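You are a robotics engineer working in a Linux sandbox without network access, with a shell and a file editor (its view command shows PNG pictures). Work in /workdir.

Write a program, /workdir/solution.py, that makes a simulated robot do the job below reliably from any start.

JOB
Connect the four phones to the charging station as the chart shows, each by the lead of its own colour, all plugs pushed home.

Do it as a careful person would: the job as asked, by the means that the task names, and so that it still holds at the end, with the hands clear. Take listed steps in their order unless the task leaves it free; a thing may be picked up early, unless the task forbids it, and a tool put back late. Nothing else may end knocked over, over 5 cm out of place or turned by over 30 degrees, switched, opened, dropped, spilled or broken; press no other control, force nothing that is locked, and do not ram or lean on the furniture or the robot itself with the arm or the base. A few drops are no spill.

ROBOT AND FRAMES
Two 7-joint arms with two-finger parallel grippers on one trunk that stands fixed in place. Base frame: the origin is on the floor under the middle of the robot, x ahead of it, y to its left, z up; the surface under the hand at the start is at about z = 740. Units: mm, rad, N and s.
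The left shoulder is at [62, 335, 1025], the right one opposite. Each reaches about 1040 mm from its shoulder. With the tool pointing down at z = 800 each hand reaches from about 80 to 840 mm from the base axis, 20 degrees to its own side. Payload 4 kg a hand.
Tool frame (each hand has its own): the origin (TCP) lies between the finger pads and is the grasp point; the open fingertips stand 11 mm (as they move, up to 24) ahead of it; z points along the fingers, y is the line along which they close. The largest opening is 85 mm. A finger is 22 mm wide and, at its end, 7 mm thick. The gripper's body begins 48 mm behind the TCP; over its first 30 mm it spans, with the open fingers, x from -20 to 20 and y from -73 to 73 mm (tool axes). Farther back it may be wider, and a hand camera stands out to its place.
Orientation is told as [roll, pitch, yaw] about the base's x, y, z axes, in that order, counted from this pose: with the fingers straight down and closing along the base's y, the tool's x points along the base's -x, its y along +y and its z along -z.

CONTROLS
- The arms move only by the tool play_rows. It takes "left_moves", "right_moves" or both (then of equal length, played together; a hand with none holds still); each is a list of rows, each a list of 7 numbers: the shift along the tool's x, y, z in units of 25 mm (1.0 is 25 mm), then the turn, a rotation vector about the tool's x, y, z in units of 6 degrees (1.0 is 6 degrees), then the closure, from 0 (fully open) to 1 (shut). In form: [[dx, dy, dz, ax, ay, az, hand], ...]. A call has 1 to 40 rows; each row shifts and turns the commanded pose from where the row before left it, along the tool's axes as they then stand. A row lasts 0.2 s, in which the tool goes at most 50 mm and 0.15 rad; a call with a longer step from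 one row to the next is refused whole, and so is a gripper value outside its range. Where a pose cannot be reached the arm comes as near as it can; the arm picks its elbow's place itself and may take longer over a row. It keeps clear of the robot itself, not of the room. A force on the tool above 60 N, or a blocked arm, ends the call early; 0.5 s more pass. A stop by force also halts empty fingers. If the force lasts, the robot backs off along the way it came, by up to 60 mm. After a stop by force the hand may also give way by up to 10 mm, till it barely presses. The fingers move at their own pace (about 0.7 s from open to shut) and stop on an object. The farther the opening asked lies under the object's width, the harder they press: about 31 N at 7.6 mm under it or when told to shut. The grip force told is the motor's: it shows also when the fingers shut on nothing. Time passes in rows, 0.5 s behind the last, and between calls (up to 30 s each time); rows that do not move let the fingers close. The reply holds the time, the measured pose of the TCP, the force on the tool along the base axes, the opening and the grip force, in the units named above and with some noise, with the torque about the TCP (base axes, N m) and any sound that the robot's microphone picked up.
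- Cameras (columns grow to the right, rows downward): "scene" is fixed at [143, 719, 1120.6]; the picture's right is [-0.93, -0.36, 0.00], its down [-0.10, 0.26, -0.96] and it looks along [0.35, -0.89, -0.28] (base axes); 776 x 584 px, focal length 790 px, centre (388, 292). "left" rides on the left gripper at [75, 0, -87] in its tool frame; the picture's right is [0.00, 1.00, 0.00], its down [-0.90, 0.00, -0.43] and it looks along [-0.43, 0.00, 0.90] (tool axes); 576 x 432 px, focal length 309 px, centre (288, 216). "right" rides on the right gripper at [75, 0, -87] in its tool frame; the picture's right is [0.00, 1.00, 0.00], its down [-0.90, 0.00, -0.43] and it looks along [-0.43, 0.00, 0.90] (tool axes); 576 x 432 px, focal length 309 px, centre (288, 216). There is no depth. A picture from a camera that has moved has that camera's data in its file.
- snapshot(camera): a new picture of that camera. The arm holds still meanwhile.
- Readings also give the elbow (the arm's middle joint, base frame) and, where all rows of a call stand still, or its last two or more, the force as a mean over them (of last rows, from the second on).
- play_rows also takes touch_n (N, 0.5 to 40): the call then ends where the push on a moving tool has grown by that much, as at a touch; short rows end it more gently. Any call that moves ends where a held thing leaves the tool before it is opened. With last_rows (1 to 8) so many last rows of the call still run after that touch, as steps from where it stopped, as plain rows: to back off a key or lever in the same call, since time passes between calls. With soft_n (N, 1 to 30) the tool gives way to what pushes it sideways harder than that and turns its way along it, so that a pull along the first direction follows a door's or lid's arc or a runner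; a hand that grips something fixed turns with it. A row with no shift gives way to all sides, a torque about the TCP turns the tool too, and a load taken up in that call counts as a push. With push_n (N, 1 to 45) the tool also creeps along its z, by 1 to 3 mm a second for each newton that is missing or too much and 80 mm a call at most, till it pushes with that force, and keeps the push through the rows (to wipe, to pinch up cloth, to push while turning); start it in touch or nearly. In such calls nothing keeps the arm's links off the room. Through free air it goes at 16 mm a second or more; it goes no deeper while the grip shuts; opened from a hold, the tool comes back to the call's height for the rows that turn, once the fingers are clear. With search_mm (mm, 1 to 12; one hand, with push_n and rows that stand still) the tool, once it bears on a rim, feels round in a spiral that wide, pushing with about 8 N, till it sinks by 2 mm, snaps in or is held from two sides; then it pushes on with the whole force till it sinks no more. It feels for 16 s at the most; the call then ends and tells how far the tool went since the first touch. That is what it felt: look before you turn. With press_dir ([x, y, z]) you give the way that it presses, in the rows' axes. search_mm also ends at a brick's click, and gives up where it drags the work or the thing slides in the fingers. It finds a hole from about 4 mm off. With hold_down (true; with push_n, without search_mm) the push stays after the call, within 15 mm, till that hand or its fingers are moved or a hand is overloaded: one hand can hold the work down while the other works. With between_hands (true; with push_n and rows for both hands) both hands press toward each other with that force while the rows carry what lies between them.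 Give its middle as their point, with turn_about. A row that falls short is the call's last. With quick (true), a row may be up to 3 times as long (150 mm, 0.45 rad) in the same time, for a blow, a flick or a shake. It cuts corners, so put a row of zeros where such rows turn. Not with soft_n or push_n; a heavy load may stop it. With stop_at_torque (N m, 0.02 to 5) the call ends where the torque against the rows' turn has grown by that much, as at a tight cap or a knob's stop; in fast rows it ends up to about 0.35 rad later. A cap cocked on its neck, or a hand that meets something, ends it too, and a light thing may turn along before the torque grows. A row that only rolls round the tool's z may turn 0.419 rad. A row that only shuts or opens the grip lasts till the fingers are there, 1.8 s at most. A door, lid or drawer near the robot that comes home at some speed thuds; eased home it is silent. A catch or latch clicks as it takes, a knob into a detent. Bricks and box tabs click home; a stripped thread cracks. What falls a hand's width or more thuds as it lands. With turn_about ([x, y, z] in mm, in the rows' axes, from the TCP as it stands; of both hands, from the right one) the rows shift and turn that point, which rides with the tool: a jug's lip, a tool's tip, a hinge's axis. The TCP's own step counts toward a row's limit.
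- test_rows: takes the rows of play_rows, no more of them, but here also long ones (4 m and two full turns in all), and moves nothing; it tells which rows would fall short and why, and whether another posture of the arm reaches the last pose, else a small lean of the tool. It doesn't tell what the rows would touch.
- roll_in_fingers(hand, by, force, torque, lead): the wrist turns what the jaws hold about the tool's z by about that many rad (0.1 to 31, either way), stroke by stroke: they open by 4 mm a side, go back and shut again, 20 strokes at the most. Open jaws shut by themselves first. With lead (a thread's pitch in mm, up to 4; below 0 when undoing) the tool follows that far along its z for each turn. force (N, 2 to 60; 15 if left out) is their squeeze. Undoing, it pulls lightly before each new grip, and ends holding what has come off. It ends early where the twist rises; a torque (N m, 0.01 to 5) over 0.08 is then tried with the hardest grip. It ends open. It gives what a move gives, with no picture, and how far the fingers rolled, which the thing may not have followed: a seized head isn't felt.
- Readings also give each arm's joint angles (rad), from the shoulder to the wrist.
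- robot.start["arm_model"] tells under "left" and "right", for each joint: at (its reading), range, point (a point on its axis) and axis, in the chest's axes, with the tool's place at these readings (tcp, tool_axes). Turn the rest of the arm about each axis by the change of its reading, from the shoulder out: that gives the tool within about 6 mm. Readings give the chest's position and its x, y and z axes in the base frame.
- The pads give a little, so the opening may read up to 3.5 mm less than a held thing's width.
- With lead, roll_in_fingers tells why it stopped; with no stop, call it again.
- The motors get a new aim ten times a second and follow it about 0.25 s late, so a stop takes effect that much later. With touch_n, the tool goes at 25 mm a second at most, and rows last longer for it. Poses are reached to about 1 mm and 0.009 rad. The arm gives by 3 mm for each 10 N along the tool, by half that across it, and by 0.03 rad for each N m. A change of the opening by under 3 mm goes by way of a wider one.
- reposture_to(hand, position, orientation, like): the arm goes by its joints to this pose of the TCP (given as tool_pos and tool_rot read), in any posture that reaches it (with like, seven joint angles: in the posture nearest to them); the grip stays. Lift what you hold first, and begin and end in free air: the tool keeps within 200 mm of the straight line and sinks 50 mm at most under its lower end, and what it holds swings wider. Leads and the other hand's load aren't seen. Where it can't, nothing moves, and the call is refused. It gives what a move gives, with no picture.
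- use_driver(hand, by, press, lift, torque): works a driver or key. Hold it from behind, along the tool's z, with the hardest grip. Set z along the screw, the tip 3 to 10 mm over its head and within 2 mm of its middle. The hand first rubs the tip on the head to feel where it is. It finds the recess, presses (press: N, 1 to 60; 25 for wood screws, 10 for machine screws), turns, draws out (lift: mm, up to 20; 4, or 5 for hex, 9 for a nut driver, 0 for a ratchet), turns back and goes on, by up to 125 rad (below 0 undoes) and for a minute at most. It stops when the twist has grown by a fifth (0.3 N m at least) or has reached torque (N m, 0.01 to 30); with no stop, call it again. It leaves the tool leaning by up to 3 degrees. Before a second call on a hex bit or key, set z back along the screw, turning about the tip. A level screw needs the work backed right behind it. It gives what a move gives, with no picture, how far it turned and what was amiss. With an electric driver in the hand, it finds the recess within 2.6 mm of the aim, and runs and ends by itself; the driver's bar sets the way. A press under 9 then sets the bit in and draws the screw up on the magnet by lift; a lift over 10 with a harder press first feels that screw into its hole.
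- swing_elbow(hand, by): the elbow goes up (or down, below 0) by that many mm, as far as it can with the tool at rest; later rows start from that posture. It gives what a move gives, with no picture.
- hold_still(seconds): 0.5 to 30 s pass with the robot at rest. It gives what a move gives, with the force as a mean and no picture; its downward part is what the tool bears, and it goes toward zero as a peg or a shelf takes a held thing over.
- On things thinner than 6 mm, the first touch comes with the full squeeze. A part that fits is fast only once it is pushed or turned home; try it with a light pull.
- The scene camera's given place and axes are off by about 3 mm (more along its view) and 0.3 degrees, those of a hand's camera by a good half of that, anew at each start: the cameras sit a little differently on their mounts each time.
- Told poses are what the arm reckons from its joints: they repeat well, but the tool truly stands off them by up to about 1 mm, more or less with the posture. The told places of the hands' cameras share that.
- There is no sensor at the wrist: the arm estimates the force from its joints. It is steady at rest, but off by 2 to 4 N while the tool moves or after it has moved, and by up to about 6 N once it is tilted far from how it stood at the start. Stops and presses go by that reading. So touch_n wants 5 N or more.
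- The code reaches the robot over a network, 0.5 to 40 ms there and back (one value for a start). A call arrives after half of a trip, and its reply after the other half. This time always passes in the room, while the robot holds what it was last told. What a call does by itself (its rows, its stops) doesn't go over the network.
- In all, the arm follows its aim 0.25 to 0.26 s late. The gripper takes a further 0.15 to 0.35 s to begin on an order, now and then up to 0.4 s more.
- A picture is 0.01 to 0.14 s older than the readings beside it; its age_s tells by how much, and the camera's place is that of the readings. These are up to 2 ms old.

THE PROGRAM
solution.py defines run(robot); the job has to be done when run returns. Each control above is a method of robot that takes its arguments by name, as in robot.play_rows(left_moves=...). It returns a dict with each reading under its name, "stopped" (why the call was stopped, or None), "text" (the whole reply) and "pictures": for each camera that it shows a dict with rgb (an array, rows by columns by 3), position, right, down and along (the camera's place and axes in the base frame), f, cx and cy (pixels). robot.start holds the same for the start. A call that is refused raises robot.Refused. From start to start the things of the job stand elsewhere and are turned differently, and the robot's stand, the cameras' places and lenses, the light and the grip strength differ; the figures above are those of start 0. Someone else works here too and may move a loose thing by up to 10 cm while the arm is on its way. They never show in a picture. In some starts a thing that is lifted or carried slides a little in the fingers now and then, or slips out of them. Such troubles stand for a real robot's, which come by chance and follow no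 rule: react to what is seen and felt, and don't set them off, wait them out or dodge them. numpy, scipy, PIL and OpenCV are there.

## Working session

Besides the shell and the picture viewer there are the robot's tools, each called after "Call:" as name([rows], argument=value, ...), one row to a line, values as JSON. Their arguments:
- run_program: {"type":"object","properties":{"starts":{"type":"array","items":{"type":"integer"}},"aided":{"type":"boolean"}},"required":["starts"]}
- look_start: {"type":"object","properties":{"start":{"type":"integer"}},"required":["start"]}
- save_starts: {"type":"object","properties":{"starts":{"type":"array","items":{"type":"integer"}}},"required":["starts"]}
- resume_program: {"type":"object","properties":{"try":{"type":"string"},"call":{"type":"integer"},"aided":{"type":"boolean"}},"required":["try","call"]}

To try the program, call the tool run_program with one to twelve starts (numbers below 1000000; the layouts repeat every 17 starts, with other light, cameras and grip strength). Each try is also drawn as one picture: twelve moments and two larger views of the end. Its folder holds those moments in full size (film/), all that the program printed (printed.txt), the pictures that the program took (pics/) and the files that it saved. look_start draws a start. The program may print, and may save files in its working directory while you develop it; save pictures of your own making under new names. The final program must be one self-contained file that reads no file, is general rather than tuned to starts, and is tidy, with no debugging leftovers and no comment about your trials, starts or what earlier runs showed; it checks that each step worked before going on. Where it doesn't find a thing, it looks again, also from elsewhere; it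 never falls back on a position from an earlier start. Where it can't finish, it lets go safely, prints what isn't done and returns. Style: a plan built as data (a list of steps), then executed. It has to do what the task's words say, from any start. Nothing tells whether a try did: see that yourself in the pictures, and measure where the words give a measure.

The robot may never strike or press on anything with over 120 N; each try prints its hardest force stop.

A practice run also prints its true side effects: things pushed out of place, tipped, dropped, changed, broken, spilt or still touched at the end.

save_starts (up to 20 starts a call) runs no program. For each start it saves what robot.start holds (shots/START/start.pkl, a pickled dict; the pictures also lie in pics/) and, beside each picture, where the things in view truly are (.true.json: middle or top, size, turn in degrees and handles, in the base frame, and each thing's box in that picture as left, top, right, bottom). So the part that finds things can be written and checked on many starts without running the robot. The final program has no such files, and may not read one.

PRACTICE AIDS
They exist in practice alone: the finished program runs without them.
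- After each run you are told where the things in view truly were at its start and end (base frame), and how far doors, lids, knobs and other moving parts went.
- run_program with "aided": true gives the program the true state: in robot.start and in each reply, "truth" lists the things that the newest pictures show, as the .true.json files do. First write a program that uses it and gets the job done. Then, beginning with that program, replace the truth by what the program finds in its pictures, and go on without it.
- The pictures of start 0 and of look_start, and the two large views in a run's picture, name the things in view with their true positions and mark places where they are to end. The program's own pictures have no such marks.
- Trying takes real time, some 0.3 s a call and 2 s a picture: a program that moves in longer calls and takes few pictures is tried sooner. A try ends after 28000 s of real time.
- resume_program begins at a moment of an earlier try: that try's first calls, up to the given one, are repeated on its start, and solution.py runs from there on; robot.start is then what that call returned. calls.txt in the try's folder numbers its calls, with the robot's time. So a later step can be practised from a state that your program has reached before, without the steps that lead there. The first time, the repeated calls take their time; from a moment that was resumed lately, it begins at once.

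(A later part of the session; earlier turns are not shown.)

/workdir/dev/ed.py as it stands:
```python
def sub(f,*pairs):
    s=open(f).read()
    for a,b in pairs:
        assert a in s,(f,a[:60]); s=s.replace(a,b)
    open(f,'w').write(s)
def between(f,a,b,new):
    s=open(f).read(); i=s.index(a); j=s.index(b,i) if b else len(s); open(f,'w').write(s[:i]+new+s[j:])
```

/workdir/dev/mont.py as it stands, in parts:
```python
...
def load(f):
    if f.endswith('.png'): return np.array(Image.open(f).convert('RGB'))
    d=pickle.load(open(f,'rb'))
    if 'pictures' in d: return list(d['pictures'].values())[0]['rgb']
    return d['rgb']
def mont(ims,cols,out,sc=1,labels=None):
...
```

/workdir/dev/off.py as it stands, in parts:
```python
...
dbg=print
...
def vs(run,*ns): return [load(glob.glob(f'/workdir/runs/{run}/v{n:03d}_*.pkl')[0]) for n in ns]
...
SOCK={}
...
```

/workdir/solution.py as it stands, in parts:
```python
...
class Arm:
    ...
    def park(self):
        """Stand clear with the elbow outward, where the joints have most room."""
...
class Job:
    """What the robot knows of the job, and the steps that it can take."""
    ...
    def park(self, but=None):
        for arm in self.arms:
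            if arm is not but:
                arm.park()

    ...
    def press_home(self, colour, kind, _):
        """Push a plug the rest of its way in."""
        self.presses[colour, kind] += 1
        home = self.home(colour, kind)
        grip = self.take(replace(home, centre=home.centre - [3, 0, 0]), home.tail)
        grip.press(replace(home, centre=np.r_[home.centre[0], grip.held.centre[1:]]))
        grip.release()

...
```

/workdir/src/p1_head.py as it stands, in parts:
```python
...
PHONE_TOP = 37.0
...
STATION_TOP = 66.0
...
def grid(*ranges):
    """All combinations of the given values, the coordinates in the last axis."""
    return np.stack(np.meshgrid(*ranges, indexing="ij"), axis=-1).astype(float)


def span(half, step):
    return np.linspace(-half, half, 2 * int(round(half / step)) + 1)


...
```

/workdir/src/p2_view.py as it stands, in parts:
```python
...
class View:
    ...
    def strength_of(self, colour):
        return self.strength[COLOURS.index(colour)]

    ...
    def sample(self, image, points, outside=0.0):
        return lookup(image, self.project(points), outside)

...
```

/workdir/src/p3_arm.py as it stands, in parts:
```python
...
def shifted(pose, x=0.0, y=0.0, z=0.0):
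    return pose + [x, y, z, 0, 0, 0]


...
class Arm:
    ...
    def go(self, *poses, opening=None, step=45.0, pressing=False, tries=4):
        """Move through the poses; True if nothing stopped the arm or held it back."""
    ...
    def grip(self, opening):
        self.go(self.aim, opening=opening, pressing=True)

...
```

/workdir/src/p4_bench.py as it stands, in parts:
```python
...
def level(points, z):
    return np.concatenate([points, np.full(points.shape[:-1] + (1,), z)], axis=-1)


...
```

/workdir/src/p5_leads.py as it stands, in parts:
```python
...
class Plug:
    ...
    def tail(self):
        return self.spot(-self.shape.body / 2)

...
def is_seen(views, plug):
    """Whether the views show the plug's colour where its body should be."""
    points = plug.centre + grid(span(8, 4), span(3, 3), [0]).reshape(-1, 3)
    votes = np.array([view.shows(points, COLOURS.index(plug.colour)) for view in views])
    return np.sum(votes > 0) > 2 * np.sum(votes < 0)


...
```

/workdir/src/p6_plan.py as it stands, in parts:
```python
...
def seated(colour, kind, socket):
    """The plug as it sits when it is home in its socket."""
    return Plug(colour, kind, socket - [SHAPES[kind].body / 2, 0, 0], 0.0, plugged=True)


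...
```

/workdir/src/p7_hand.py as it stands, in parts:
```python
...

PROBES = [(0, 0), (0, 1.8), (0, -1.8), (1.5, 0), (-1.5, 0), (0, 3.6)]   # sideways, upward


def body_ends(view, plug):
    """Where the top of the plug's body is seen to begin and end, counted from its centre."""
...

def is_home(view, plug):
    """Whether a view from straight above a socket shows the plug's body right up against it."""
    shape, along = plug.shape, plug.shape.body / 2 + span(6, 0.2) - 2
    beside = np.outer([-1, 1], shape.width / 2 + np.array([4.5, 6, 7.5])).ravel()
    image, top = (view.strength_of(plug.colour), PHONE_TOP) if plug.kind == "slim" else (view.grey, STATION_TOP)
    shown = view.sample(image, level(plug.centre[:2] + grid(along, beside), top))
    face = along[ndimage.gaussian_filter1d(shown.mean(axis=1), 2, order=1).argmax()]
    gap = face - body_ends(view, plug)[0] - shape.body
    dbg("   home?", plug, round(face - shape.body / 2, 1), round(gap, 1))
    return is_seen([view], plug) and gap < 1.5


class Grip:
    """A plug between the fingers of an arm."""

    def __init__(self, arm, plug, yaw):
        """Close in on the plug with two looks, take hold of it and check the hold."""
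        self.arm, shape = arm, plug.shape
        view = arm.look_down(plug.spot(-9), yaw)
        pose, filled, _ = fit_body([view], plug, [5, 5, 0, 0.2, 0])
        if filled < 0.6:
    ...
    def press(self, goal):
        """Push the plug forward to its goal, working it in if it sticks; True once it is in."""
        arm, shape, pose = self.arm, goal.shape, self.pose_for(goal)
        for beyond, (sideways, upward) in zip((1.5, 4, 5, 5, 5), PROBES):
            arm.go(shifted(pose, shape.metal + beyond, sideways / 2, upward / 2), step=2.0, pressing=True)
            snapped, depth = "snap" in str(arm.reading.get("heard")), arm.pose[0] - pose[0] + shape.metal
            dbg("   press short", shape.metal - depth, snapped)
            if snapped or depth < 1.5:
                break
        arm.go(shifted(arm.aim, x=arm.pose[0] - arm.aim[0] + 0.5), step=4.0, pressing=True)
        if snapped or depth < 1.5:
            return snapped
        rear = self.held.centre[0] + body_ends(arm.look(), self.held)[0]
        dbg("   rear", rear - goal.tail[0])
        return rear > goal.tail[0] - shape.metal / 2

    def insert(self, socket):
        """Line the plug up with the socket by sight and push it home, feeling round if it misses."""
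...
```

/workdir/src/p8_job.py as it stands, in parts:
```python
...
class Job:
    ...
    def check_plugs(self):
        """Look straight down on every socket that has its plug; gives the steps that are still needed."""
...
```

View /workdir/runs/021_start35/film.png

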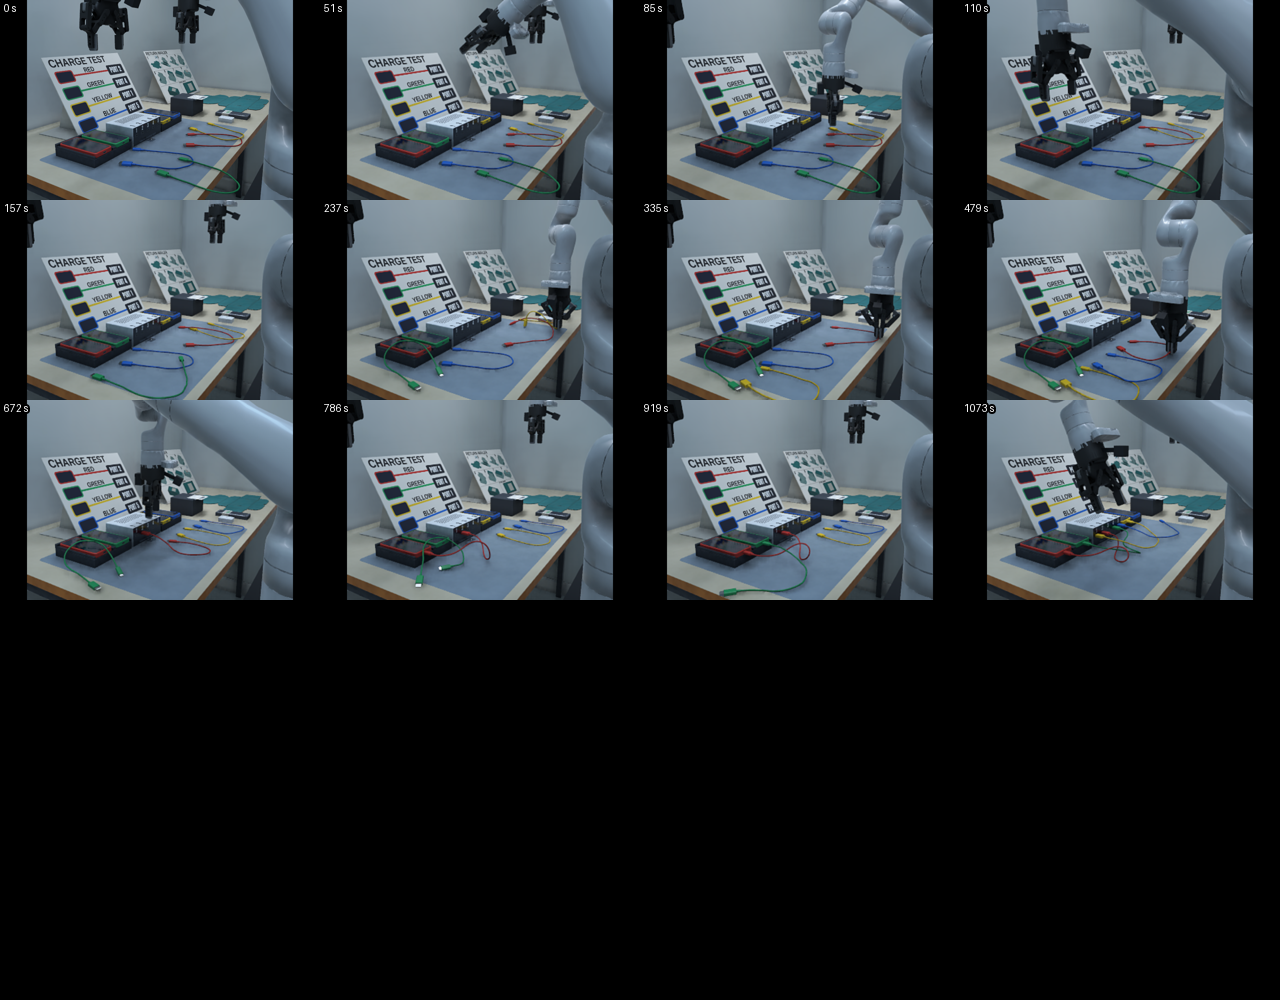

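```bash
cd /workdir && grep -l "simulation cannot" runs/*/log.txt; echo; grep -h "^   pinch" runs/*/log.txt | awk '{print $NF}' | sort -n | uniq -c | tr '\n' ';'; echo; grep -c "^   pinch" runs/0*/log.txt | awk -F: '{s+=$2} END{print s}'; tail -6 runs/021_start35/calls.txt | cut -c1-600; grep -h -A4 "^   pinch" runs/020_start17/log.txt | sed 's/.*F \(\[[^]]*\]\) w \([0-9.]*\).*/\1 \2/' | tr '\n' ' '; grep -h "PLAN \['lift" runs/*/log.txt | wc -l
```

```text
runs/021_start35/log.txt

      1 1.2;      1 1.4;      5 1.6;      3 1.7;      3 1.9;     10 2.0;      7 2.1;      5 2.2;      6 2.3;     15 2.4;      4 2.5;      6 2.6;     21 2.7;     26 2.8;     23 2.9;      1 3.1;      4 3.2;      4 3.3;      1 3.6;      8 62.0;      1 92.0;      1 152.0;      3 206.0;
159
687 1081.4 s snapshot
688 1083.3 s play_rows
689 1084.6 s play_rows
690 1085.9 s play_rows
691 1087.2 s play_rows
692 1088.3 s play_rows
   pinch [-164.6   313.58] -1.1397595048747429 2.7 [-0.8, -1.1, -3.4] 2.7 [0.4, 0.5, -0.7] 2.7 [0.1, -1.0, 0.0] 2.7 [0.2, -0.8, -1.4] 13.5 --    pinch [-273.69 -164.69] 2.147717935695861 2.7 [0.4, -0.5, -1.1] 2.7 [-0.6, -0.5, 0.3] 2.7 [0.5, 0.8, -0.9] 2.7 [-0.4, 0.4, 0.1] 13.5 --    pinch [-227.22  139.08] -0.5066639846329967 2.7 [-0.5, -2.0, -0.9] 2.4 [-0.1, 0.0, -0.1] 2.4 [1.5, 0.9, -0.6] 2.7 [1.0, 0.5, -0.7] 13.5 --    pinch [-253.67 -198.35] -3.3398896517568657 1.9 [-0.1, -2.1, -1.5] 1.9 [0.2, -0.3, -0.9] 1.9 [0.7, -1.5, -0.4] 1.9 [-0.1, -1.0, -0.4] 14.0 --    pinch [-240.94 -235.12] 2.4062699185054157 2.7 [0.3, -0.2, -1.3] 2.7 [0.1, 0.7, -0.1] 2.7 [0.9, -0.7, 1.7] 2.7 [0.9, -0.8, 1.4] 14.0 --    pinch [-251.1   274.65] 1.7666563634139054 1.6 [1.0, 0.6, -1.5] 1.6 [2.0, -0.2, -0.5] 1.6 [0.9, -0.6, 0.0] 1.6 [0.5, -0.3, 0.4] 13.5 4
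```

```bash
cd /workdir && cat dev/mont.py; ls runs/021_start38 | grep check | head -9;  ls runs/021_start40 | grep check; python3 - <<'E'
import sys,glob,pickle; sys.path.insert(0,'dev')
from mont import *
import numpy as np,cv2
def L(f): return pickle.load(open(f,'rb'))['rgb']
a=L(glob.glob('runs/021_start35/v183*')[0]); 
c38=sorted(glob.glob('runs/021_start38/v*check*')); c40=sorted(glob.glob('runs/021_start40/v*check*'))
def z(im): return cv2.resize(im[10:154,192:384],(576,432),interpolation=cv2.INTER_CUBIC)
mont([a,z(L(c38[0])),z(L(c40[5])),z(L(c40[4]))],2,'v/a.png',1.0,['35 pinch','38 sb','40 wy','40 wr'])
E
```

```text
import sys,pickle,glob,numpy as np,cv2
from PIL import Image
def load(f):
    if f.endswith('.png'): return np.array(Image.open(f).convert('RGB'))
    d=pickle.load(open(f,'rb'))
    if 'pictures' in d: return list(d['pictures'].values())[0]['rgb']
    return d['rgb']
def mont(ims,cols,out,sc=1,labels=None):
    ims=[cv2.resize(i,None,fx=sc,fy=sc,interpolation=cv2.INTER_CUBIC if sc>1 else cv2.INTER_AREA) for i in ims]
    h=max(i.shape[0] for i in ims); w=max(i.shape[1] for i in ims)
    M=np.zeros((h*((len(ims)+cols-1)//cols),w*cols,3),np.uint8)
    for k,i in enumerate(ims):
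        i=i.copy()
        if labels: cv2.putText(i,labels[k],(3,14),0,0.45,(255,0,255),1)
        M[k//cols*h:k//cols*h+i.shape[0],k%cols*w:k%cols*w+i.shape[1]]=i
    Image.fromarray(M).save(out)
if __name__=='__main__':
    out,cols,sc=sys.argv[1],int(sys.argv[2]),float(sys.argv[3])
    fs=sys.argv[4:]
    mont([load(f) for f in fs],cols,out,sc,[f.split('/')[-1][:-4] for f in fs])
v184_r_check_plugs.pkl
v185_r_check_plugs.pkl
v186_r_check_plugs.pkl
v187_l_check_plugs.pkl
v188_l_check_plugs.pkl
v189_l_check_plugs.pkl
v190_l_check_plugs.pkl
v191_l_check_plugs.pkl
v201_r_check_plugs.pkl
v184_r_check_plugs.pkl
v185_r_check_plugs.pkl
v186_l_check_plugs.pkl
v187_l_check_plugs.pkl
v188_l_check_plugs.pkl
v189_l_check_plugs.pkl
v190_l_check_plugs.pkl
v191_l_check_plugs.pkl
```

View /workdir/v/a.png

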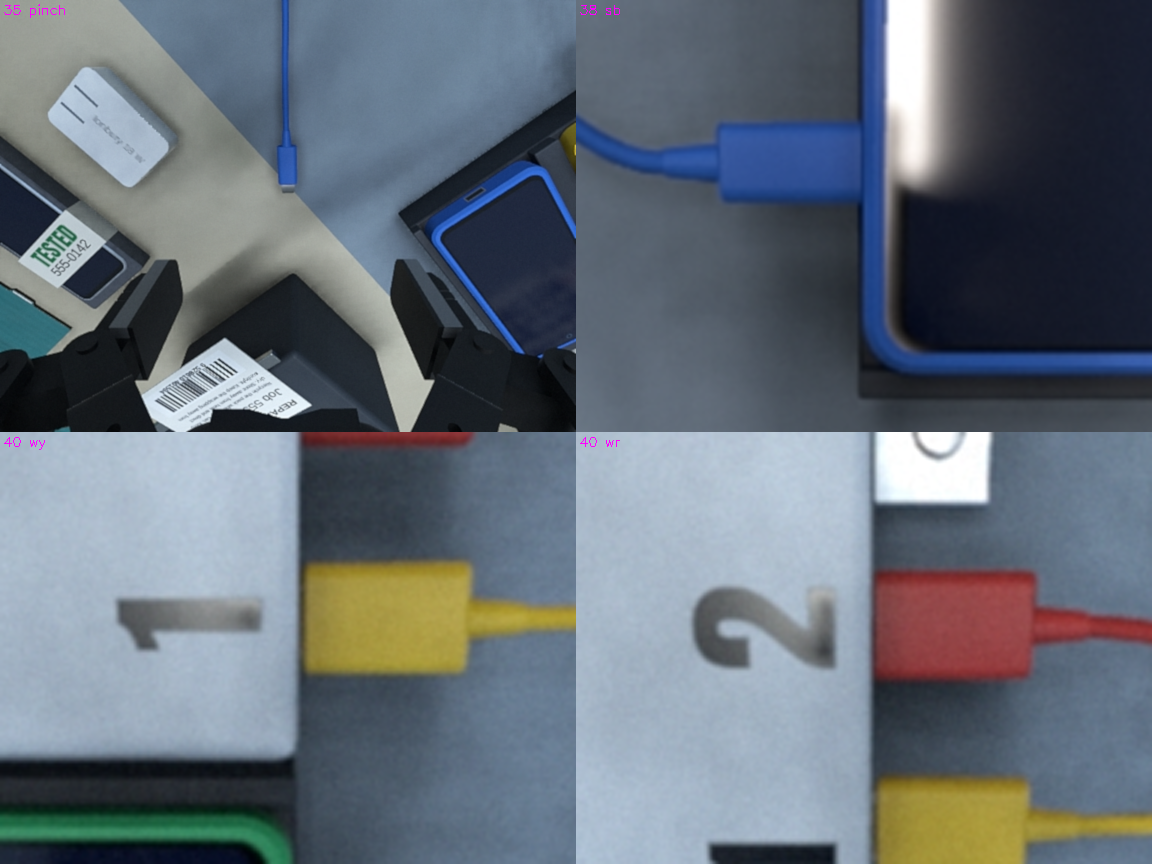

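```bash
cd /workdir && awk '/PLAN \[.in-wy./{f=1} f{print}' runs/021_start40/log.txt | head -20 | cut -c1-175; echo; grep -h -B1 "press short" runs/0{19,20,21}_*/log.txt | grep " go " | sed 's/.*t=[0-9.]* \[\(.*\)\] err \[\(.*\)\] F \[\(.*\)\] w \([0-9.]*\) \([a-z]*\).*/\2 | \3 | \4 \5/' | awk '{ if ($(NF-1)>14 || $NF+0>14) print}' | head -60 | awk '{printf "ez%s p%s F%s%s %s; ", $3,$5,$8,$10,$13}'
```

```text
PLAN ['in-wy', 'LEAD-b@-206', 'in-wb', 'in-sb']
    go l t=903.0 [-47.71 -94.84 100.    -0.42   0.     0.  ] err [ 0.63  1.18  0.9  -0.02  0.    0.2 ] F [-2.3, -0.3, 0.1] w 85.2  q [ 0.1  1.1 -1.2  1.4  1.   1.3  2.2] 
  LOOK v150_l_look_down
    go l t=905.0 [-112.2   -66.1    64.     -0.38    0.      0.  ] err [ 0.33 -0.35 -0.1   0.1   0.3  -0.2 ] F [-0.8, 1.2, 1.0] w 25.6  q [ 0.1  1.1 -1.2  1.7  1.1  1.2  1.9] 
  LOOK v151_l___init__
   fit [-109.23  -67.28    4.  ] [-109.43  -67.25    6.87   -0.38    0.  ] 0.9033230777503022 21.8
    go l t=906.7 [-112.41  -66.07   36.3    -0.38    0.      0.  ] err [-0.06 -0.28  0.2   0.04  0.3  -0.2 ] F [-1.6, 0.8, 0.5] w 25.6  q [ 0.1  1.1 -1.1  1.7  1.1  1.1  1.9] 
    go l t=907.9 [-112.41  -66.07   24.3    -0.38    0.      0.  ] err [-0.06  0.02  0.4   0.04  0.3  -0.2 ] F [-2.6, 0.4, 0.8] w 25.6  q [ 0.1  1.1 -1.1  1.7  1.1  1.1  1.9] 
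    go l t=909.0 [-112.41  -66.07   24.3    -0.38    0.      0.  ] err [ 0.04 -0.18  0.6   0.04  0.3  -0.2 ] F [-2.7, 0.8, 0.1] w 16.4  q [ 0.1  1.1 -1.1  1.7  1.1  1.1  1.9] 
    go l t=912.9 [-39.2  64.   54.7   0.    0.    0. ] err [-0.46 -0.06 -0.1  -0.01 -0.4   0.3 ] F [-0.5, -0.8, 0.1] w 16.4  q [-0.2  1.  -1.1  1.8  1.1  1.1  1.9] 
  LOOK v152_l_insert
   slide 2.0 socket [-0.6  0.3]
    go l t=913.9 [-30.8  64.3  54.7   0.    0.    0. ] err [ 0.54 -0.06  0.   -0.01 -0.4   0.3 ] F [-1.9, -1.2, -0.8] w 16.4  q [-0.2  1.  -1.1  1.7  1.1  1.1  1.9] 
    go l t=916.9 [-7.7 64.3 54.7  0.   0.   0. ] err [-11.56  -0.86   1.7   -0.71   1.8    0.9 ] F [-24.2, 2.2, 6.3] w 16.4  q [-0.2  1.1 -1.1  1.7  1.   1.2  1.9] 
   press short 1.0584212810363702 False
    go l t=917.8 [-5.2 64.3 55.6  0.   0.   0. ] err [-12.06  -0.96   0.2   -0.51   2.5    0.9 ] F [-24.2, 2.7, 4.7] w 16.4 snap q [-0.2  1.1 -1.1  1.7  1.   1.2  1.9] 
   press short -0.9415701871734967 True
    go l t=918.9 [-16.76  64.3   55.6    0.     0.     0.  ] err [-0.7  -0.66 -0.3  -0.21 -0.2   0.2 ] F [-4.2, -1.0, -1.7] w 16.4  q [-0.2  1.1 -1.1  1.7  1.1  1.1  1.9] 
    go l t=920.0 [-16.76  64.3   55.6    0.     0.     0.  ] err [-0.1   0.34  0.6  -0.21 -0.2   0.2 ] F [-2.2, 1.1, -0.8] w 24.1  q [-0.2  1.1 -1.1  1.7  1.1  1.1  1.9] 
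    go l t=921.3 [-19.76  64.3  100.6    0.     0.     0.  ] err [-0.5   0.04  0.6  -0.21 -0.2   0.2 ] F [-1.3, 0.8, -2.0] w 24.1  q [-0.2  1.  -1.2  1.7  1.   1.2  2. ] 

ez0.3 p2.1 F-18.0,4.6 snap; ez0.2 p1.9 F-18.2,5.5 snap; ez0.5 p2.3 F-20.5,7.9 snap; ez0.3 p2.1 F-20.2,6.1 snap; ez0.4 p2.1 F-20.2,4.9 snap; ez0.4 p1.6 F-16.6,3.8 snap; ez1.4 p1.9 F-21.2,6.9 snap; ez0.2 p2.1 F-20.7,6.0 snap; ez-0. p2.1 F-17.1,1.6 snap; ez-0. p1.9 F-17.4,4.3 snap; ez0.3 p1.9 F-19.0,4.7 snap; ez0.4 p2.1 F-17.7,5.2 snap; ez0.3 p1.7 F-19.7,5.6 snap; ez0.1 p2.1 F-20.9,5.0 snap; ez0.5 p1.9 F-20.0,5.1 snap; ez0.5 p1.9 F-18.3,4.8 snap; ez0.4 p2.2 F-17.0,3.7 snap; ez0.1 p1.9 F-17.0,5.3 snap; ez0.3 p1.4 F-15.4,4.3 snap; ez0.6 p2.3 F-25.8,7.9 snap; ez0.5 p2.6 F-21.5,4.8 snap; ez1.8 p2.1 F-22.6,8.2 snap; ez0.4 p2.3 F-18.8,4.3 snap; ez0.4 p2.8 F-22.0,5.9 snap; ez0.2 p1.6 F-15.9,2.8 snap; ez0.9 p2.1 F-16.5,2.8 snap; ez0.2 p1.8 F-16.3,6.3 snap; ez0.5 p1.7 F-18.8,5.9 snap; ez0.2 p1.8 F-19.7,6.1 snap; ez0.2 p1.9 F-20.0,7.5 snap; ez0.5 p2.1 F-19.3,5.5 snap; ez0.2 p2.1 F-18.1,1.8 snap; ez0.1 p2.3 F-18.7,4.1 snap; ez-0. p1.7 F-15.4,1.9 snap; ez1.4 p1.9 F-18.5,7.0 snap; ez0.3 p1.9 F-16.2,2.6 snap; ez0. p2.1 F-21.7,4.9 snap; ez0.1 p1.6 F-18.4,7.5 snap; ez0.3 p1.9 F-19.6,4.5 snap; ez0.6 p2.3 F-19.9,4.7 snap; ez0.2 p1.9 F-16.0,3.9 snap; ez0.3 p1.9 F-17.2,5.2 snap; ez-0.1 p1.9 F-17.1,5.0 snap; ez-0.1 p1.7 F-17.6,6.0 snap; ez0.3 p1.4 F-12.0,-0.2 snap; ez0.3 p1.6 F-16.9,4.4 snap; ez0.2 p1.7 F-15.3,3.4 snap; ez0.6 p1.7 F-17.0,3.7 snap; ez0.6 p1.9 F-16.2,3.9 snap; ez0.3 p2.3 F-20.3,5.0 snap; ez0.5 p2.1 F-18.1,4.9 snap; ez0.5 p2.3 F-20.8,6.8 snap; ez0.1 p1.4 F-16.3,4.9 snap; ez1.4 p1.7 F-17.9,6.7 snap; ez0.2 p1.4 F-15.1,5.6 snap; ez2.4 p1.9 F-21.8,9.6 snap; ez-1.4 p4.4 F-35.1,8.1 ; ez1.4 p2.1 F-22.6,8.7 snap; ez0.1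 p1.6 F-14.6,4.0 snap; ez1.3 p1.7 F-19.3,7.3 snap; 
```

```bash
cd /workdir && grep "home?" runs/021_start38/log.txt | head -8; grep "^socket" runs/021_start38/log.txt;  grep "   slide" runs/021_start38/log.txt; cat dev/off.py
```

```text
   home? the slim blue plug -0.4 7.6
   home? the slim yellow plug 0.0 -0.8
   home? the wide blue plug -0.2 0.4
   home? the wide green plug 1.0 0.2
   home? the wide red plug 0.8 0.0
   home? the wide yellow plug 0.8 0.0
   home? the slim green plug 0.2 -1.0
   home? the slim red plug 0.0 -1.2
socket [  0.6  207.02  30.9 ] [  0.6  208.52  30.9 ]
socket [  0.6  127.21  30.9 ] [  0.6  128.71  30.9 ]
socket [   0.6  -127.96   30.9 ] [   0.6  -129.16   30.9 ]
socket [   0.6  -206.28   30.9 ] [   0.3  -208.68   30.9 ]
   slide -2.799999999999997 socket [-0.6 -0.3]
   slide 1.8000000000000043 socket [0.6 0.3]
   slide 0.3999999999999986 socket [0.  1.2]
   slide -1.7999999999999972 socket [-0.3  0.6]
   slide -1.0 socket [-0.6  0. ]
   slide 0.20000000000000284 socket [0.3 0.3]
   slide 0.3999999999999986 socket [-0.6  0.6]
   slide -0.19999999999999574 socket [-0.3  0. ]
import sys,glob,pickle; sys.path.insert(0,'/workdir/dev')
from mont import mont
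dbg=print
for _f in sorted(glob.glob('/workdir/src/p*.py')): exec(compile(open(_f).read(),_f,'exec'))
np.set_printoptions(precision=2,suppress=True,linewidth=200)
def toolview(f):
    d=pickle.load(open(f,'rb')); h=list(d['pictures'])[0]; p=d['pictures'][h]
    r=d[h+'_tool_rot']; R=tool_axes(r[2],r[1],r[0]); t=np.array(d[h+'_tool_pos'])
    ax=np.array([p['right'],p['down'],p['along']])
    return View(p['rgb'],R.T@(p['position']-t),ax@R,p['f'],(p['cx'],p['cy'])),d[h+'_width'],R,t,h,d
def load(f):
    d=pickle.load(open(f,'rb')); v=View(d['rgb'],d['position'],d['axes'],d['focal'],d['centre'],d['mat']); v.d=d; return v
def vs(run,*ns): return [load(glob.glob(f'/workdir/runs/{run}/v{n:03d}_*.pkl')[0]) for n in ns]
PAL={'red':(255,40,40),'green':(0,220,0),'yellow':(255,255,0),'blue':(40,110,255)}
def px(p): p=np.asarray(p)[...,:2]-MAP_CORNER; return np.rint(np.stack([MAP_SIZE[1]-1-p[...,1],MAP_SIZE[0]-1-p[...,0]],-1)).astype(np.int32)
def draw(clouds,plugs=(),curves=()):
    im=np.zeros(MAP_SIZE+(3,),np.uint8)
    cv2.rectangle(im,tuple(px([0,250]).tolist()),tuple(px([69,-250]).tolist()),(60,60,60),-1); cv2.line(im,tuple(px([-281,350]).tolist()),tuple(px([-281,-399]).tolist()),(90,90,90))
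    for c,P in clouds.items():
        q=px(P); im[q[:,1],q[:,0]]=np.array(PAL[c])*np.clip(0.55+P[:,2:]/60,0,1)
    for p in plugs: cv2.arrowedLine(im,tuple(px(p.tail).tolist()),tuple(px(p.spot(25)).tolist()),(255,255,255) if p.kind=='wide' else (255,0,255),1,tipLength=.25)
    for c in curves: cv2.polylines(im,[px(c)],False,(255,255,255),1)
    return im
SOCK={}
for c,p,v in (('red',32,208),('green',-32,128),('yellow',64,-128),('blue',-64,-208)): SOCK[c,'wide']=np.array([0,p,33.8]); SOCK[c,'slim']=np.array([.6,v,30.9])
def short(plan): return ' '.join(dict(move_lead='LEAD',move_plug='hop',plug_in='in',lift_end='lift',push_back='push')[s.action]+'-'+(s.kind or ' ')[0].strip()+s.colour[0]+('' if s.spot is None else '@%d'%s.spot[1]) for s in plan)
def layout_of(V,plugged=()):
    C=colour_clouds(V); L={}
    for c in COLOURS:
        l=find_lead(V,C[c],c,[seated(c,k,SOCK[c,k]) for k in SHAPES if is_seen(V,seated(c,k,SOCK[c,k]))])
        if l: L[c]=l
    return C,Layout(L,find_covers(V,C,L))
class FArm:
    strain=Arm.strain; shoulder=Arm.shoulder
    def __init__(s,sign,origin): s.sign,s.origin,s.frame=sign,np.array(origin,float),np.eye(3)
def planner_at(origin): return Planner(SOCK,[FArm(1,origin),FArm(-1,origin)],Counter())
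def mapviews(run,m):
    cur=[]
    for l in open(f'/workdir/runs/{run}/log.txt'):
        if 'LOOK' in l and ('map_leads' in l or 'survey' in l): cur.append(l.split()[1])
        if l.startswith('MAP'):
            if int(l.split()[1])==m: return [load(f'/workdir/runs/{run}/{n}.pkl') for n in cur]
            cur=[]
```

```bash
cd /workdir && cat > /tmp/t.py <<'E'
exec(open('dev/off.py').read())
v,=vs('021_start38',184)
plug=seated('blue','slim',np.array([.6,-208.68,30.9]))
shape, along = plug.shape, span(24, 1)
for y in (-3.8,3.8):
    lines = grid(along, [y], [shape.height / 2])[:, :, 0]
    print(v.sample(v.strength_of('blue'), plug.centre + lines)[:,0])
print(v.mat, v.rgb[40,220], v.rgb[64,250])
mont([v.rgb.astype(np.uint8),np.repeat((np.clip(v.strength_of('blue'),0,1.5)*170).astype(np.uint8)[...,None],3,2)],2,'v/a.png')
E
python3 /tmp/t.py
```

```text
[0.   0.   0.   0.   0.   0.   0.   0.   0.   0.   0.   0.   0.01 0.14 0.29 0.31 0.32 0.34 0.36 0.37 0.38 0.39 0.4  0.42 0.44 0.46 0.45 0.47 0.46 0.47 0.46 0.46 0.46 0.46 0.45 0.55 1.06 0.99 0.97
 0.73 0.03 0.   0.   0.   0.26 0.32 0.3  0.26 0.25]
[0.84 0.72 0.65 0.62 0.72 0.84 0.89 0.91 0.92 0.93 0.94 0.95 0.93 0.88 0.74 0.75 0.75 0.75 0.76 0.75 0.76 0.76 0.75 0.76 0.75 0.76 0.75 0.74 0.76 0.75 0.75 0.74 0.74 0.72 0.73 0.7  0.93 1.01 0.88
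 0.65 0.   0.   0.   0.   0.   0.   0.   0.   0.  ]
[ 93. 106. 119.] [ 93. 104. 117.] [ 52.  85. 154.]
```

View /workdir/v/a.png

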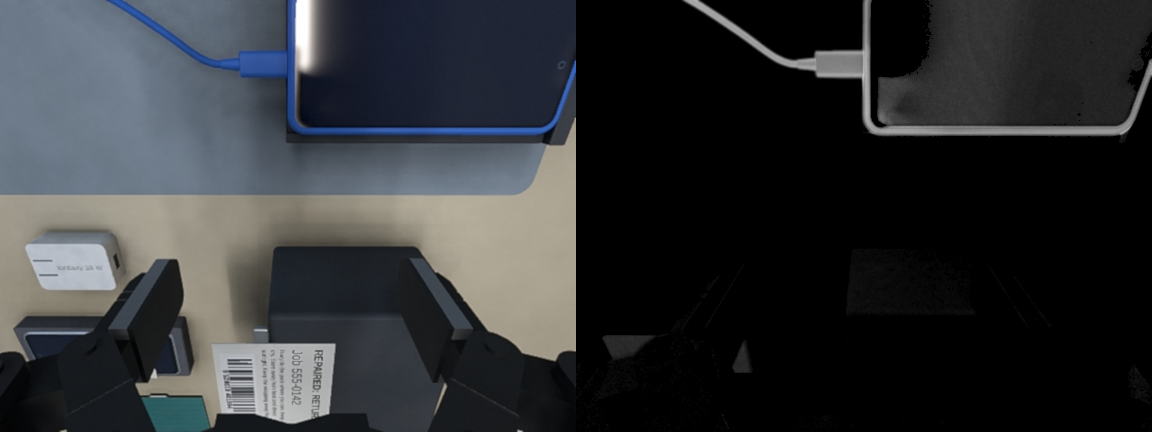

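```bash
cd /workdir && python3 - <<'E'
import sys; sys.path.insert(0,'dev')
from ed import *
between('src/p7_hand.py','def is_home','class Grip','''def gap_before(view, plug):
    """How far a plug's body stands off its socket, in a view from straight above that."""
    shape, own = plug.shape, view.strength_of(plug.colour)
    across = span(shape.width / 2 + 5, 0.25)
    body = view.sample(own, plug.centre + grid(span(6, 1), across, [shape.height / 2])[:, :, 0])
    plug = replace(plug, centre=plug.centre + [0, np.average(across, weights=body.mean(axis=0) + 1e-6), 0])
    along = shape.body / 2 + span(7, 0.2) - 1
    beside = np.outer([-1, 1], shape.width / 2 + np.array([4.5, 6, 7.5])).ravel()
    image, top = (own, PHONE_TOP) if plug.kind == "slim" else (view.grey, STATION_TOP)
    shown = view.sample(image, level(plug.centre[:2] + grid(along, beside), top))
    face = along[ndimage.gaussian_filter1d(shown.mean(axis=1), 2, order=1).argmax()]
    return face - body_ends(view, plug)[0] - shape.body


def is_home(view, plug):
    dbg("   home?", plug, 0, round(gap_before(view, plug), 1))
    return is_seen([view], plug) and gap_before(view, plug) < WIDEST_GAP[plug.kind]


''')
sub('src/p7_hand.py',("# sideways, upward\n",'# sideways, upward\nWIDEST_GAP = {"wide": 0.9, "slim": 0.1}     # that shows before a plug that is home\n'))
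E
cat > /tmp/t.py <<'E'
exec(open('dev/off.py').read())
R={'wide':[],'slim':[]}
for f in sorted(glob.glob('runs/0[12]*/v*check_plugs.pkl')):
    if f<'runs/018': continue
    v=load(f); key=min(SOCK,key=lambda k:abs(SOCK[k][1]-v.position[1]))
    g=gap_before(v,seated(*key,SOCK[key])); R[key[1]].append(round(float(g),1))
    if g>WIDEST_GAP[key[1]]-0.35 or not is_seen([v],seated(*key,SOCK[key])): print(f,key,round(g,1),v.position)
for k in R: print(k,sorted(Counter(R[k]).items()))
E
python3 /tmp/t.py; tail -3 runs/021_start40/calls.txt
```

```text
runs/019_start21/v120_l_check_plugs.pkl ('green', 'wide') 0.6 [  2.45 -33.1  200.64]
runs/019_start21/v121_l_check_plugs.pkl ('red', 'wide') 0.6 [  2.42  31.2  200.44]
runs/019_start21/v122_l_check_plugs.pkl ('yellow', 'wide') 0.6 [  2.65  63.6  201.05]
runs/019_start24/v148_r_check_plugs.pkl ('blue', 'wide') 0.6 [  2.23 -62.52 201.73]
runs/020_start17/v134_r_check_plugs.pkl ('green', 'wide') 0.6 [  3.25 -33.49 199.16]
runs/020_start29/v120_r_check_plugs.pkl ('green', 'wide') 0.6 [  1.79 -31.79 199.4 ]
runs/020_start29/v122_r_check_plugs.pkl ('yellow', 'wide') 0.6 [  2.22  62.91 199.2 ]
runs/021_start40/v189_l_check_plugs.pkl ('yellow', 'wide') 1.8 [  1.27  63.75 200.21]
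runs/021_start44/v159_l_check_plugs.pkl ('red', 'wide') 0.6 [  1.85  33.5  196.24]
runs/021_start45/v157_r_check_plugs.pkl ('green', 'wide') 0.6 [  1.26 -32.62 200.71]
runs/021_start45/v159_r_check_plugs.pkl ('yellow', 'wide') 0.6 [  0.78  63.08 200.41]
wide [(-0.4, 1), (-0.2, 2), (0.0, 14), (0.2, 30), (0.4, 27), (0.6, 10), (1.8, 1)]
slim [(-1.2, 1), (-1.0, 13), (-0.8, 42), (-0.6, 27), (-0.4, 8)]
705 1094.0 s snapshot
706 1097.0 s play_rows
707 1097.8 s reposture_to
```

```bash
cd /workdir && sed -i 's/WIDEST_GAP = {"wide": 0.9, "slim": 0.1}/WIDEST_GAP = {"wide": 1.1, "slim": 0.2}/' src/p7_hand.py && cat > dev/mkresume.py <<'E'
import sys,glob,pickle
run=sys.argv[1]; body=sys.stdin.read()
src=''.join(open(f).read() for f in sorted(glob.glob('/workdir/src/p*.py'))+['/workdir/dev/hook.py'])
st={}
for s in 'lr':
    d=pickle.load(open(sorted(glob.glob(f'/workdir/runs/{run}/v*_{s}_*.pkl'))[-1],'rb'))
    m=pickle.load(open(sorted(glob.glob(f'/workdir/runs/{run}/v*_{s}_measure_mount.pkl'))[-1],'rb'))
    g={}; exec(open('/workdir/dev/off.py').read(),g)
    sh,tu=g['mount_error'](g['View'](m['rgb'],m['position'],m['axes'],m['focal'],m['centre'],m['mat']),m['width'])
    st[s]=[x.tolist() for x in (d['origin'],d['frame'],d['mat'],sh,tu)]
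src+=f'''
def run(robot):
    job=Job(robot); ST={st!r}
    for arm in job.arms:
        arm.origin,arm.frame,arm.mat,arm.camera_shift,arm.camera_turn=map(np.array,ST[arm.side[0]]); arm.aim=arm.pose
    for c,p,v in (('red',32,208),('green',-32,128),('yellow',64,-128),('blue',-64,-208)):
        job.sockets[c,'wide']=np.array([0,p,33.8]); job.sockets[c,'slim']=np.array([.6,v,30.9])
'''+''.join('    '+l for l in body.splitlines(True))
open('/workdir/solution.py','w').write(src)
E
python3 dev/mkresume.py 021_start40 <<'E'
job.plugged={('yellow','wide')}
print(job.check_plugs()); job.park()
job.press_home('yellow','wide',None)
print(job.check_plugs()); job.park()
E
```

```text
(no output)
```

Call:
resume_program(try="021_start40", call=707)

```text
start 40: the program ran to its end; ended at 1131 s after 26 calls; force stops 0; side effects: none; picture: runs/022_start40/film.png
truly, at the start (base frame, mm): red lead middle [311.0, 89.0, 744.0]; wide red plug middle [407.0, 160.0, 744.0], turned -78.0 degrees; slim red plug middle [426.0, 62.0, 744.0], turned -80.0 degrees; green lead middle [322.0, 247.0, 743.0]; wide green plug middle [397.0, 341.0, 744.0], turned -62.0 degrees; slim green plug middle [439.0, 250.0, 743.0], turned -66.0 degrees; yellow lead middle [316.0, -8.0, 743.0]; wide yellow plug middle [434.0, -16.0, 744.0], turned -117.0 degrees; slim yellow plug middle [387.0, -104.0, 743.0], turned -119.0 degrees; blue lead middle [337.0, 144.0, 743.0]; wide blue plug middle [434.0, 204.0, 745.0], turned -87.0 degrees; slim blue plug middle [453.0, 107.0, 743.0], turned -84.0 degrees; red cased phone middle [596.0, 293.0, 771.0], turned -90.0 degrees; green cased phone middle [596.0, 213.0, 771.0], turned -90.0 degrees; blue cased phone middle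 [596.0, -123.0, 771.0], turned -90.0 degrees; yellow cased phone middle [596.0, -43.0, 771.0], turned -90.0 degrees
truly, at the end (base frame, mm): red lead middle [437.0, 203.0, 761.0]; wide red plug middle [516.0, 117.0, 773.0], turned -90.0 degrees; slim red plug middle [517.0, 293.0, 771.0], turned -90.0 degrees; green lead middle [435.0, 144.0, 758.0]; wide green plug middle [517.0, 53.0, 774.0], turned -90.0 degrees; slim green plug middle [517.0, 213.0, 771.0], turned -90.0 degrees; yellow lead middle [418.0, 53.0, 756.0]; wide yellow plug middle [516.0, 149.0, 774.0], turned -90.0 degrees; slim yellow plug middle [517.0, -43.0, 770.0], turned -90.0 degrees; blue lead middle [414.0, -51.0, 756.0]; wide blue plug middle [517.0, 21.0, 774.0], turned -90.0 degrees; slim blue plug middle [517.0, -123.0, 771.0], turned -90.0 degrees; return label middle [518.0, -305.0, 815.0], turned -90.0 degrees; teal mailer left back ear middle [474.0, -526.0, 741.0], turned to 0.0 degrees (shut 90.0, open 0.0); teal mailer left wall top middle [397.0, -482.0, 741.0], turned to -0.0 degrees (shut 90.0, open 0.0); teal mailer left inner wall middle [397.0, -450.0, 741.0], turned to -0.0 degrees (shut 90.0, open 0.0)
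truly, parts that move: teal mailer left inner wall turns from 90 (shut) to 0 (open) degrees: -0 at the start, -0 to -0 on the way, -0 at the end; teal mailer left back ear turns from 90 (shut) to 0 (open) degrees: 0 at the start, 0 to 0 on the way, 0 at the end; teal mailer left wall top turns from 90 (shut) to 0 (open) degrees: -0 at the start, -0 to -0 on the way, -0 at the end
[Step(action='press_home', colour='yellow', kind='wide', spot=None)]
[]
```

```bash
cd /workdir && grep -v LOOK runs/022_start40/log.txt | cut -c1-160; python3 - <<'E'
import sys,glob,pickle; sys.path.insert(0,'dev')
from mont import *
import numpy as np,cv2
fs=sorted(glob.glob('runs/022_start40/v*.pkl'))
def z(im): return cv2.resize(im[0:144,192:384],(576,432),interpolation=cv2.INTER_CUBIC)
def z2(im): return cv2.resize(im[170:314,192:384],(576,432),interpolation=cv2.INTER_CUBIC)
mont([z(load(fs[0])),z(load(fs[-1])),z2(load(glob.glob('runs/021_start40/v151*')[0])),z2(load(glob.glob('runs/021_start40/v152*')[0]))],2,'v/a.png',0.9,['before','after','grip','insert'])
E
```

```text
    go l t=1101.7 [  2.   139.   113.     1.57   0.     0.  ] err [-0.35 -0.66  0.5  -0.19  0.    0.2 ] F [-2.1, 0.6, -0.6] w 85.2  q [-0.3  0.8 -0.8  1.7  0.7 
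   home? the wide yellow plug 0 1.6
    go l t=1104.8 [-54.83 385.34 320.    -0.     0.     0.  ] err [-0.3  0.1 -0.3 -0.5 -0.2 -0.7] F [-1.9, 0.4, -0.2] w 85.2  q [-1.1  0.7 -1.5  1.4  0.7  1.6  
    go l t=1108.6 [ 50.  64. 100.   0.   0.   0.] err [-0.36  1.33  1.   -0.21 -0.2   0.2 ] F [-2.0, 0.6, -1.1] w 85.2  q [-0.2  1.  -1.1  1.4  0.9  1.3  2.1] 
    go l t=1110.7 [-17.35  63.    93.8    0.     0.     0.  ] err [ 0.09  0.03  0.9   0.3   0.   -0.5 ] F [-2.6, 2.0, 0.2] w 25.6  q [-0.2  1.  -1.1  1.7  1.   
   fit [-14.15  63.02  33.8 ] [-13.81  63.25  33.8    0.     0.  ] 0.9249809525136767 8.657152036580662
    go l t=1112.4 [-17.01  63.25  66.1    0.     0.     0.  ] err [ 0.15 -0.61 -0.6  -0.39  0.1  -0.5 ] F [-3.1, 1.5, 0.4] w 25.6  q [-0.2  1.  -1.1  1.7  1.   
    go l t=1113.7 [-17.01  63.25  54.1    0.     0.     0.  ] err [ 0.35 -0.21  0.8  -0.39  0.   -0.5 ] F [-3.0, 1.5, 4.1] w 25.6  q [-0.2  1.  -1.1  1.7  1.   
    go l t=1114.8 [-17.01  63.25  54.1    0.     0.     0.  ] err [-0.05  0.29  0.    0.11 -0.2   0.3 ] F [-3.9, 2.0, 4.2] w 16.0  q [-0.2  1.  -1.1  1.7  1.   
    go l t=1116.5 [-5.7  63.6  54.11  0.    0.    0.  ] err [-9.76 -0.17  0.59 -0.31  1.7   0.6 ] F [-20.8, 2.9, 7.5] w 16.0  q [-0.2  1.  -1.1  1.7  1.   1.1  
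   press short -0.7415787051567584 False
    go l t=1117.4 [-3.2  63.6  55.01  0.    0.    0.  ] err [-12.06  -0.17  -0.21  -0.51   2.3    0.7 ] F [-25.0, 3.5, 6.4] w 16.0  q [-0.2  1.  -1.1  1.6  1.  
   press short -0.94157870443013 False
    go l t=1118.3 [-2.2  63.6  53.21  0.    0.    0.  ] err [-13.06  -0.17   1.59  -0.51   2.3    0.7 ] F [-28.0, 4.1, 10.8] w 16.0  q [-0.2  1.  -1.1  1.6  1. 
   press short -0.94157870443013 False
    go l t=1119.0 [-2.2  64.35 54.11  0.    0.    0.  ] err [-12.96  -0.92   0.69  -0.51   2.4    0.7 ] F [-27.6, 3.7, 8.8] w 16.0  q [-0.2  1.  -1.1  1.6  1.  
   press short -1.0415787040667581 False
    go l t=1119.8 [-2.2  62.85 54.11  0.    0.    0.  ] err [-13.06   0.48   0.69  -0.51   2.3    0.9 ] F [-26.6, 4.8, 8.8] w 16.0  q [-0.2  1.  -1.1  1.6  1.  
   press short -0.9415701799067442 False
    go l t=1121.1 [-14.76  62.85  54.11   0.     0.     0.  ] err [-1.    0.58  0.29 -0.01  0.    0.4 ] F [-5.8, 2.5, 2.9] w 16.0  q [-0.2  1.  -1.1  1.7  1.   
   rear -4.358414383485453
    go l t=1123.0 [-14.76  62.85  54.11   0.     0.     0.  ] err [-1.    0.58  0.49 -0.01 -0.2   0.4 ] F [-0.7, 0.9, -0.6] w 23.7  q [-0.2  1.  -1.1  1.7  1.  
    go l t=1124.3 [-17.76  62.85  99.11   0.     0.     0.  ] err [ 0.5  -0.62 -0.51 -0.01 -0.2   0.4 ] F [-2.8, 0.1, -2.2] w 24.1  q [-0.2  1.  -1.1  1.6  0.9 
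    go l t=1127.2 [  2.   139.   113.     1.57   0.     0.  ] err [ 0.55 -0.16  0.8   0.01  0.    0.2 ] F [-1.3, -0.3, -1.8] w 85.2  q [-0.3  0.8 -0.8  1.6  0.6
   home? the wide yellow plug 0 0.4
    go l t=1130.2 [-54.83 385.34 320.    -0.     0.     0.  ] err [-0.  -0.4  0.  -0.4 -0.5 -0.5] F [-2.2, 0.5, -1.3] w 85.2  q [-1.1  0.7 -1.5  1.4  0.7  1.6  
```

View /workdir/v/a.png

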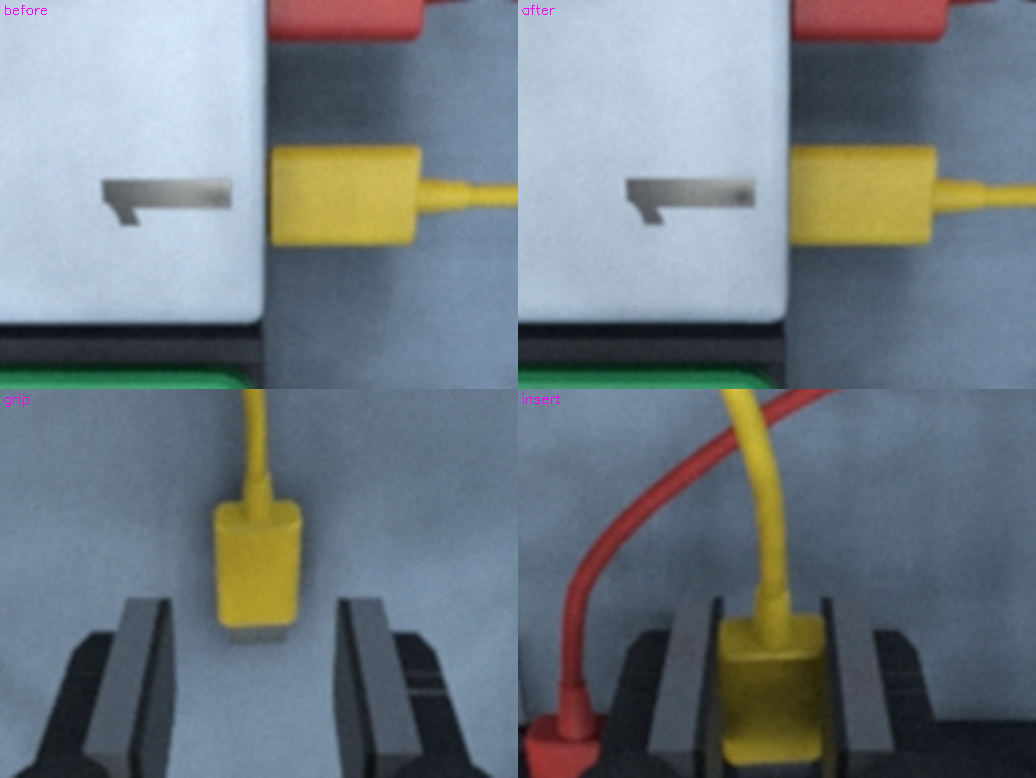

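```bash
cd /workdir && python3 - <<'E'
import sys; sys.path.insert(0,'dev')
from ed import *
sub('src/p7_hand.py',("return rear > goal.tail[0] - shape.metal / 2","return rear > goal.tail[0] - (shape.metal + shape.height) / 2"))
E
python3 dev/mkresume.py 021_start35 <<'E'
arm=job.arms[1]; arm.aim=down=np.array([-116.09,-246.98,24.,-0.71,0,0]); arm.opening=12.0
for o in (0,0,0.3,0.7,1.0,1.5,2.0,2.5,0,0,0,0):
    arm.grip(o); a=(arm.width,arm.reading['right_finger_force'])
    ok=arm.go(shifted(down,x=15,y=-13,z=55),step=8.0); print(o,a,ok,arm.width,arm.reading['right_finger_force'])
    arm.go(down,step=8.0,pressing=True); arm.grip(12.0)
arm.go(shifted(down,z=50))
for o in (0.3,0.7,1.0,1.5):
    arm.grip(o); print('empty',o,arm.width,arm.reading['right_finger_force']); arm.grip(12.)
E
```

```text
(no output)
```

Call:
resume_program(try="021_start35", call=690)

```text
start 35: the program ran to its end; ended at 1179 s after 57 calls; force stops 0; side effects: none; picture: runs/023_start35/film.png
truly, at the start (base frame, mm): red lead middle [311.0, -132.0, 743.0]; wide red plug middle [385.0, -32.0, 744.0], turned -60.0 degrees; slim red plug middle [424.0, -124.0, 744.0], turned -58.0 degrees; green lead middle [252.0, 128.0, 740.0]; wide green plug middle [364.0, 170.0, 744.0], turned -94.0 degrees; slim green plug middle [355.0, 71.0, 744.0], turned -94.0 degrees; yellow lead middle [324.0, -196.0, 743.0]; wide yellow plug middle [442.0, -184.0, 744.0], turned -107.0 degrees; slim yellow plug middle [409.0, -278.0, 743.0], turned -108.0 degrees; blue lead middle [387.0, 90.0, 742.0]; wide blue plug middle [471.0, 175.0, 744.0], turned -69.0 degrees; slim blue plug middle [506.0, 81.0, 743.0], turned -69.0 degrees; red cased phone middle [596.0, 193.0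, 771.0], turned -90.0 degrees; green cased phone middle [596.0, 113.0, 771.0], turned -90.0 degrees; return label middle [518.0, -405.0, 815.0], turned -90.0 degrees; blue cased phone middle [596.0, -223.0, 771.0], turned -90.0 degrees
truly, at the end (base frame, mm): red lead middle [436.0, 105.0, 763.0]; wide red plug middle [516.0, 17.0, 774.0], turned -90.0 degrees; slim red plug middle [517.0, 193.0, 771.0], turned -90.0 degrees; green lead middle [435.0, 41.0, 760.0]; wide green plug middle [517.0, -47.0, 774.0], turned -90.0 degrees; slim green plug middle [517.0, 113.0, 771.0], turned -90.0 degrees; yellow lead middle [418.0, -47.0, 756.0]; wide yellow plug middle [516.0, 49.0, 774.0], turned -90.0 degrees; slim yellow plug middle [518.0, -143.0, 771.0], turned -90.0 degrees; blue lead middle [395.0, -160.0, 751.0]; wide blue plug middle [517.0, -79.0, 774.0], turned -90.0 degrees; slim blue plug middle [455.0, -299.0, 744.0], turned -130.0 degrees; slim charger middle [370.0, -355.0, 748.0], turned 0.0 degrees; return label middle [518.0, -405.0, 815.0], turned -90.0 degrees; blue cased phone middle [596.0, -223.0, 771.0], turned -90.0 degrees; foam-packed phone middle [370.0, -445.0, 748.0], turned 0.0 degrees
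truly, parts that move: teal mailer left inner wall turns from 90 (shut) to 0 (open) degrees: -0 at the start, -0 to -0 on the way, -0 at the end
0 (2.8, 42.8) True 2.8 42.9
0 (2.8, 42.6) True 2.8 42.7
0.3 (2.4, 43.2) True 2.4 42.6
0.7 (2.4, 42.6) True 2.4 43.2
1.0 (2.4, 43.2) True 2.4 43.0
1.5 (2.0, 43.0) True 2.0 43.2
2.0 (3.2, 4.2) True 3.2 4.5
2.5 (3.2, 3.6) True 3.2 3.9
0 (1.6, 43.0) True 1.6 43.0
0 (1.6, 42.9) True 1.6 42.5
0 (2.0, 42.8) True 2.0 42.8
0 (2.0, 43.4) True 2.0 43.0
empty 0.3 0.0 32.4
empty 0.7 0.0 34.7
empty 1.0 0.0 34.3
empty 1.5 0.0 34.5
```

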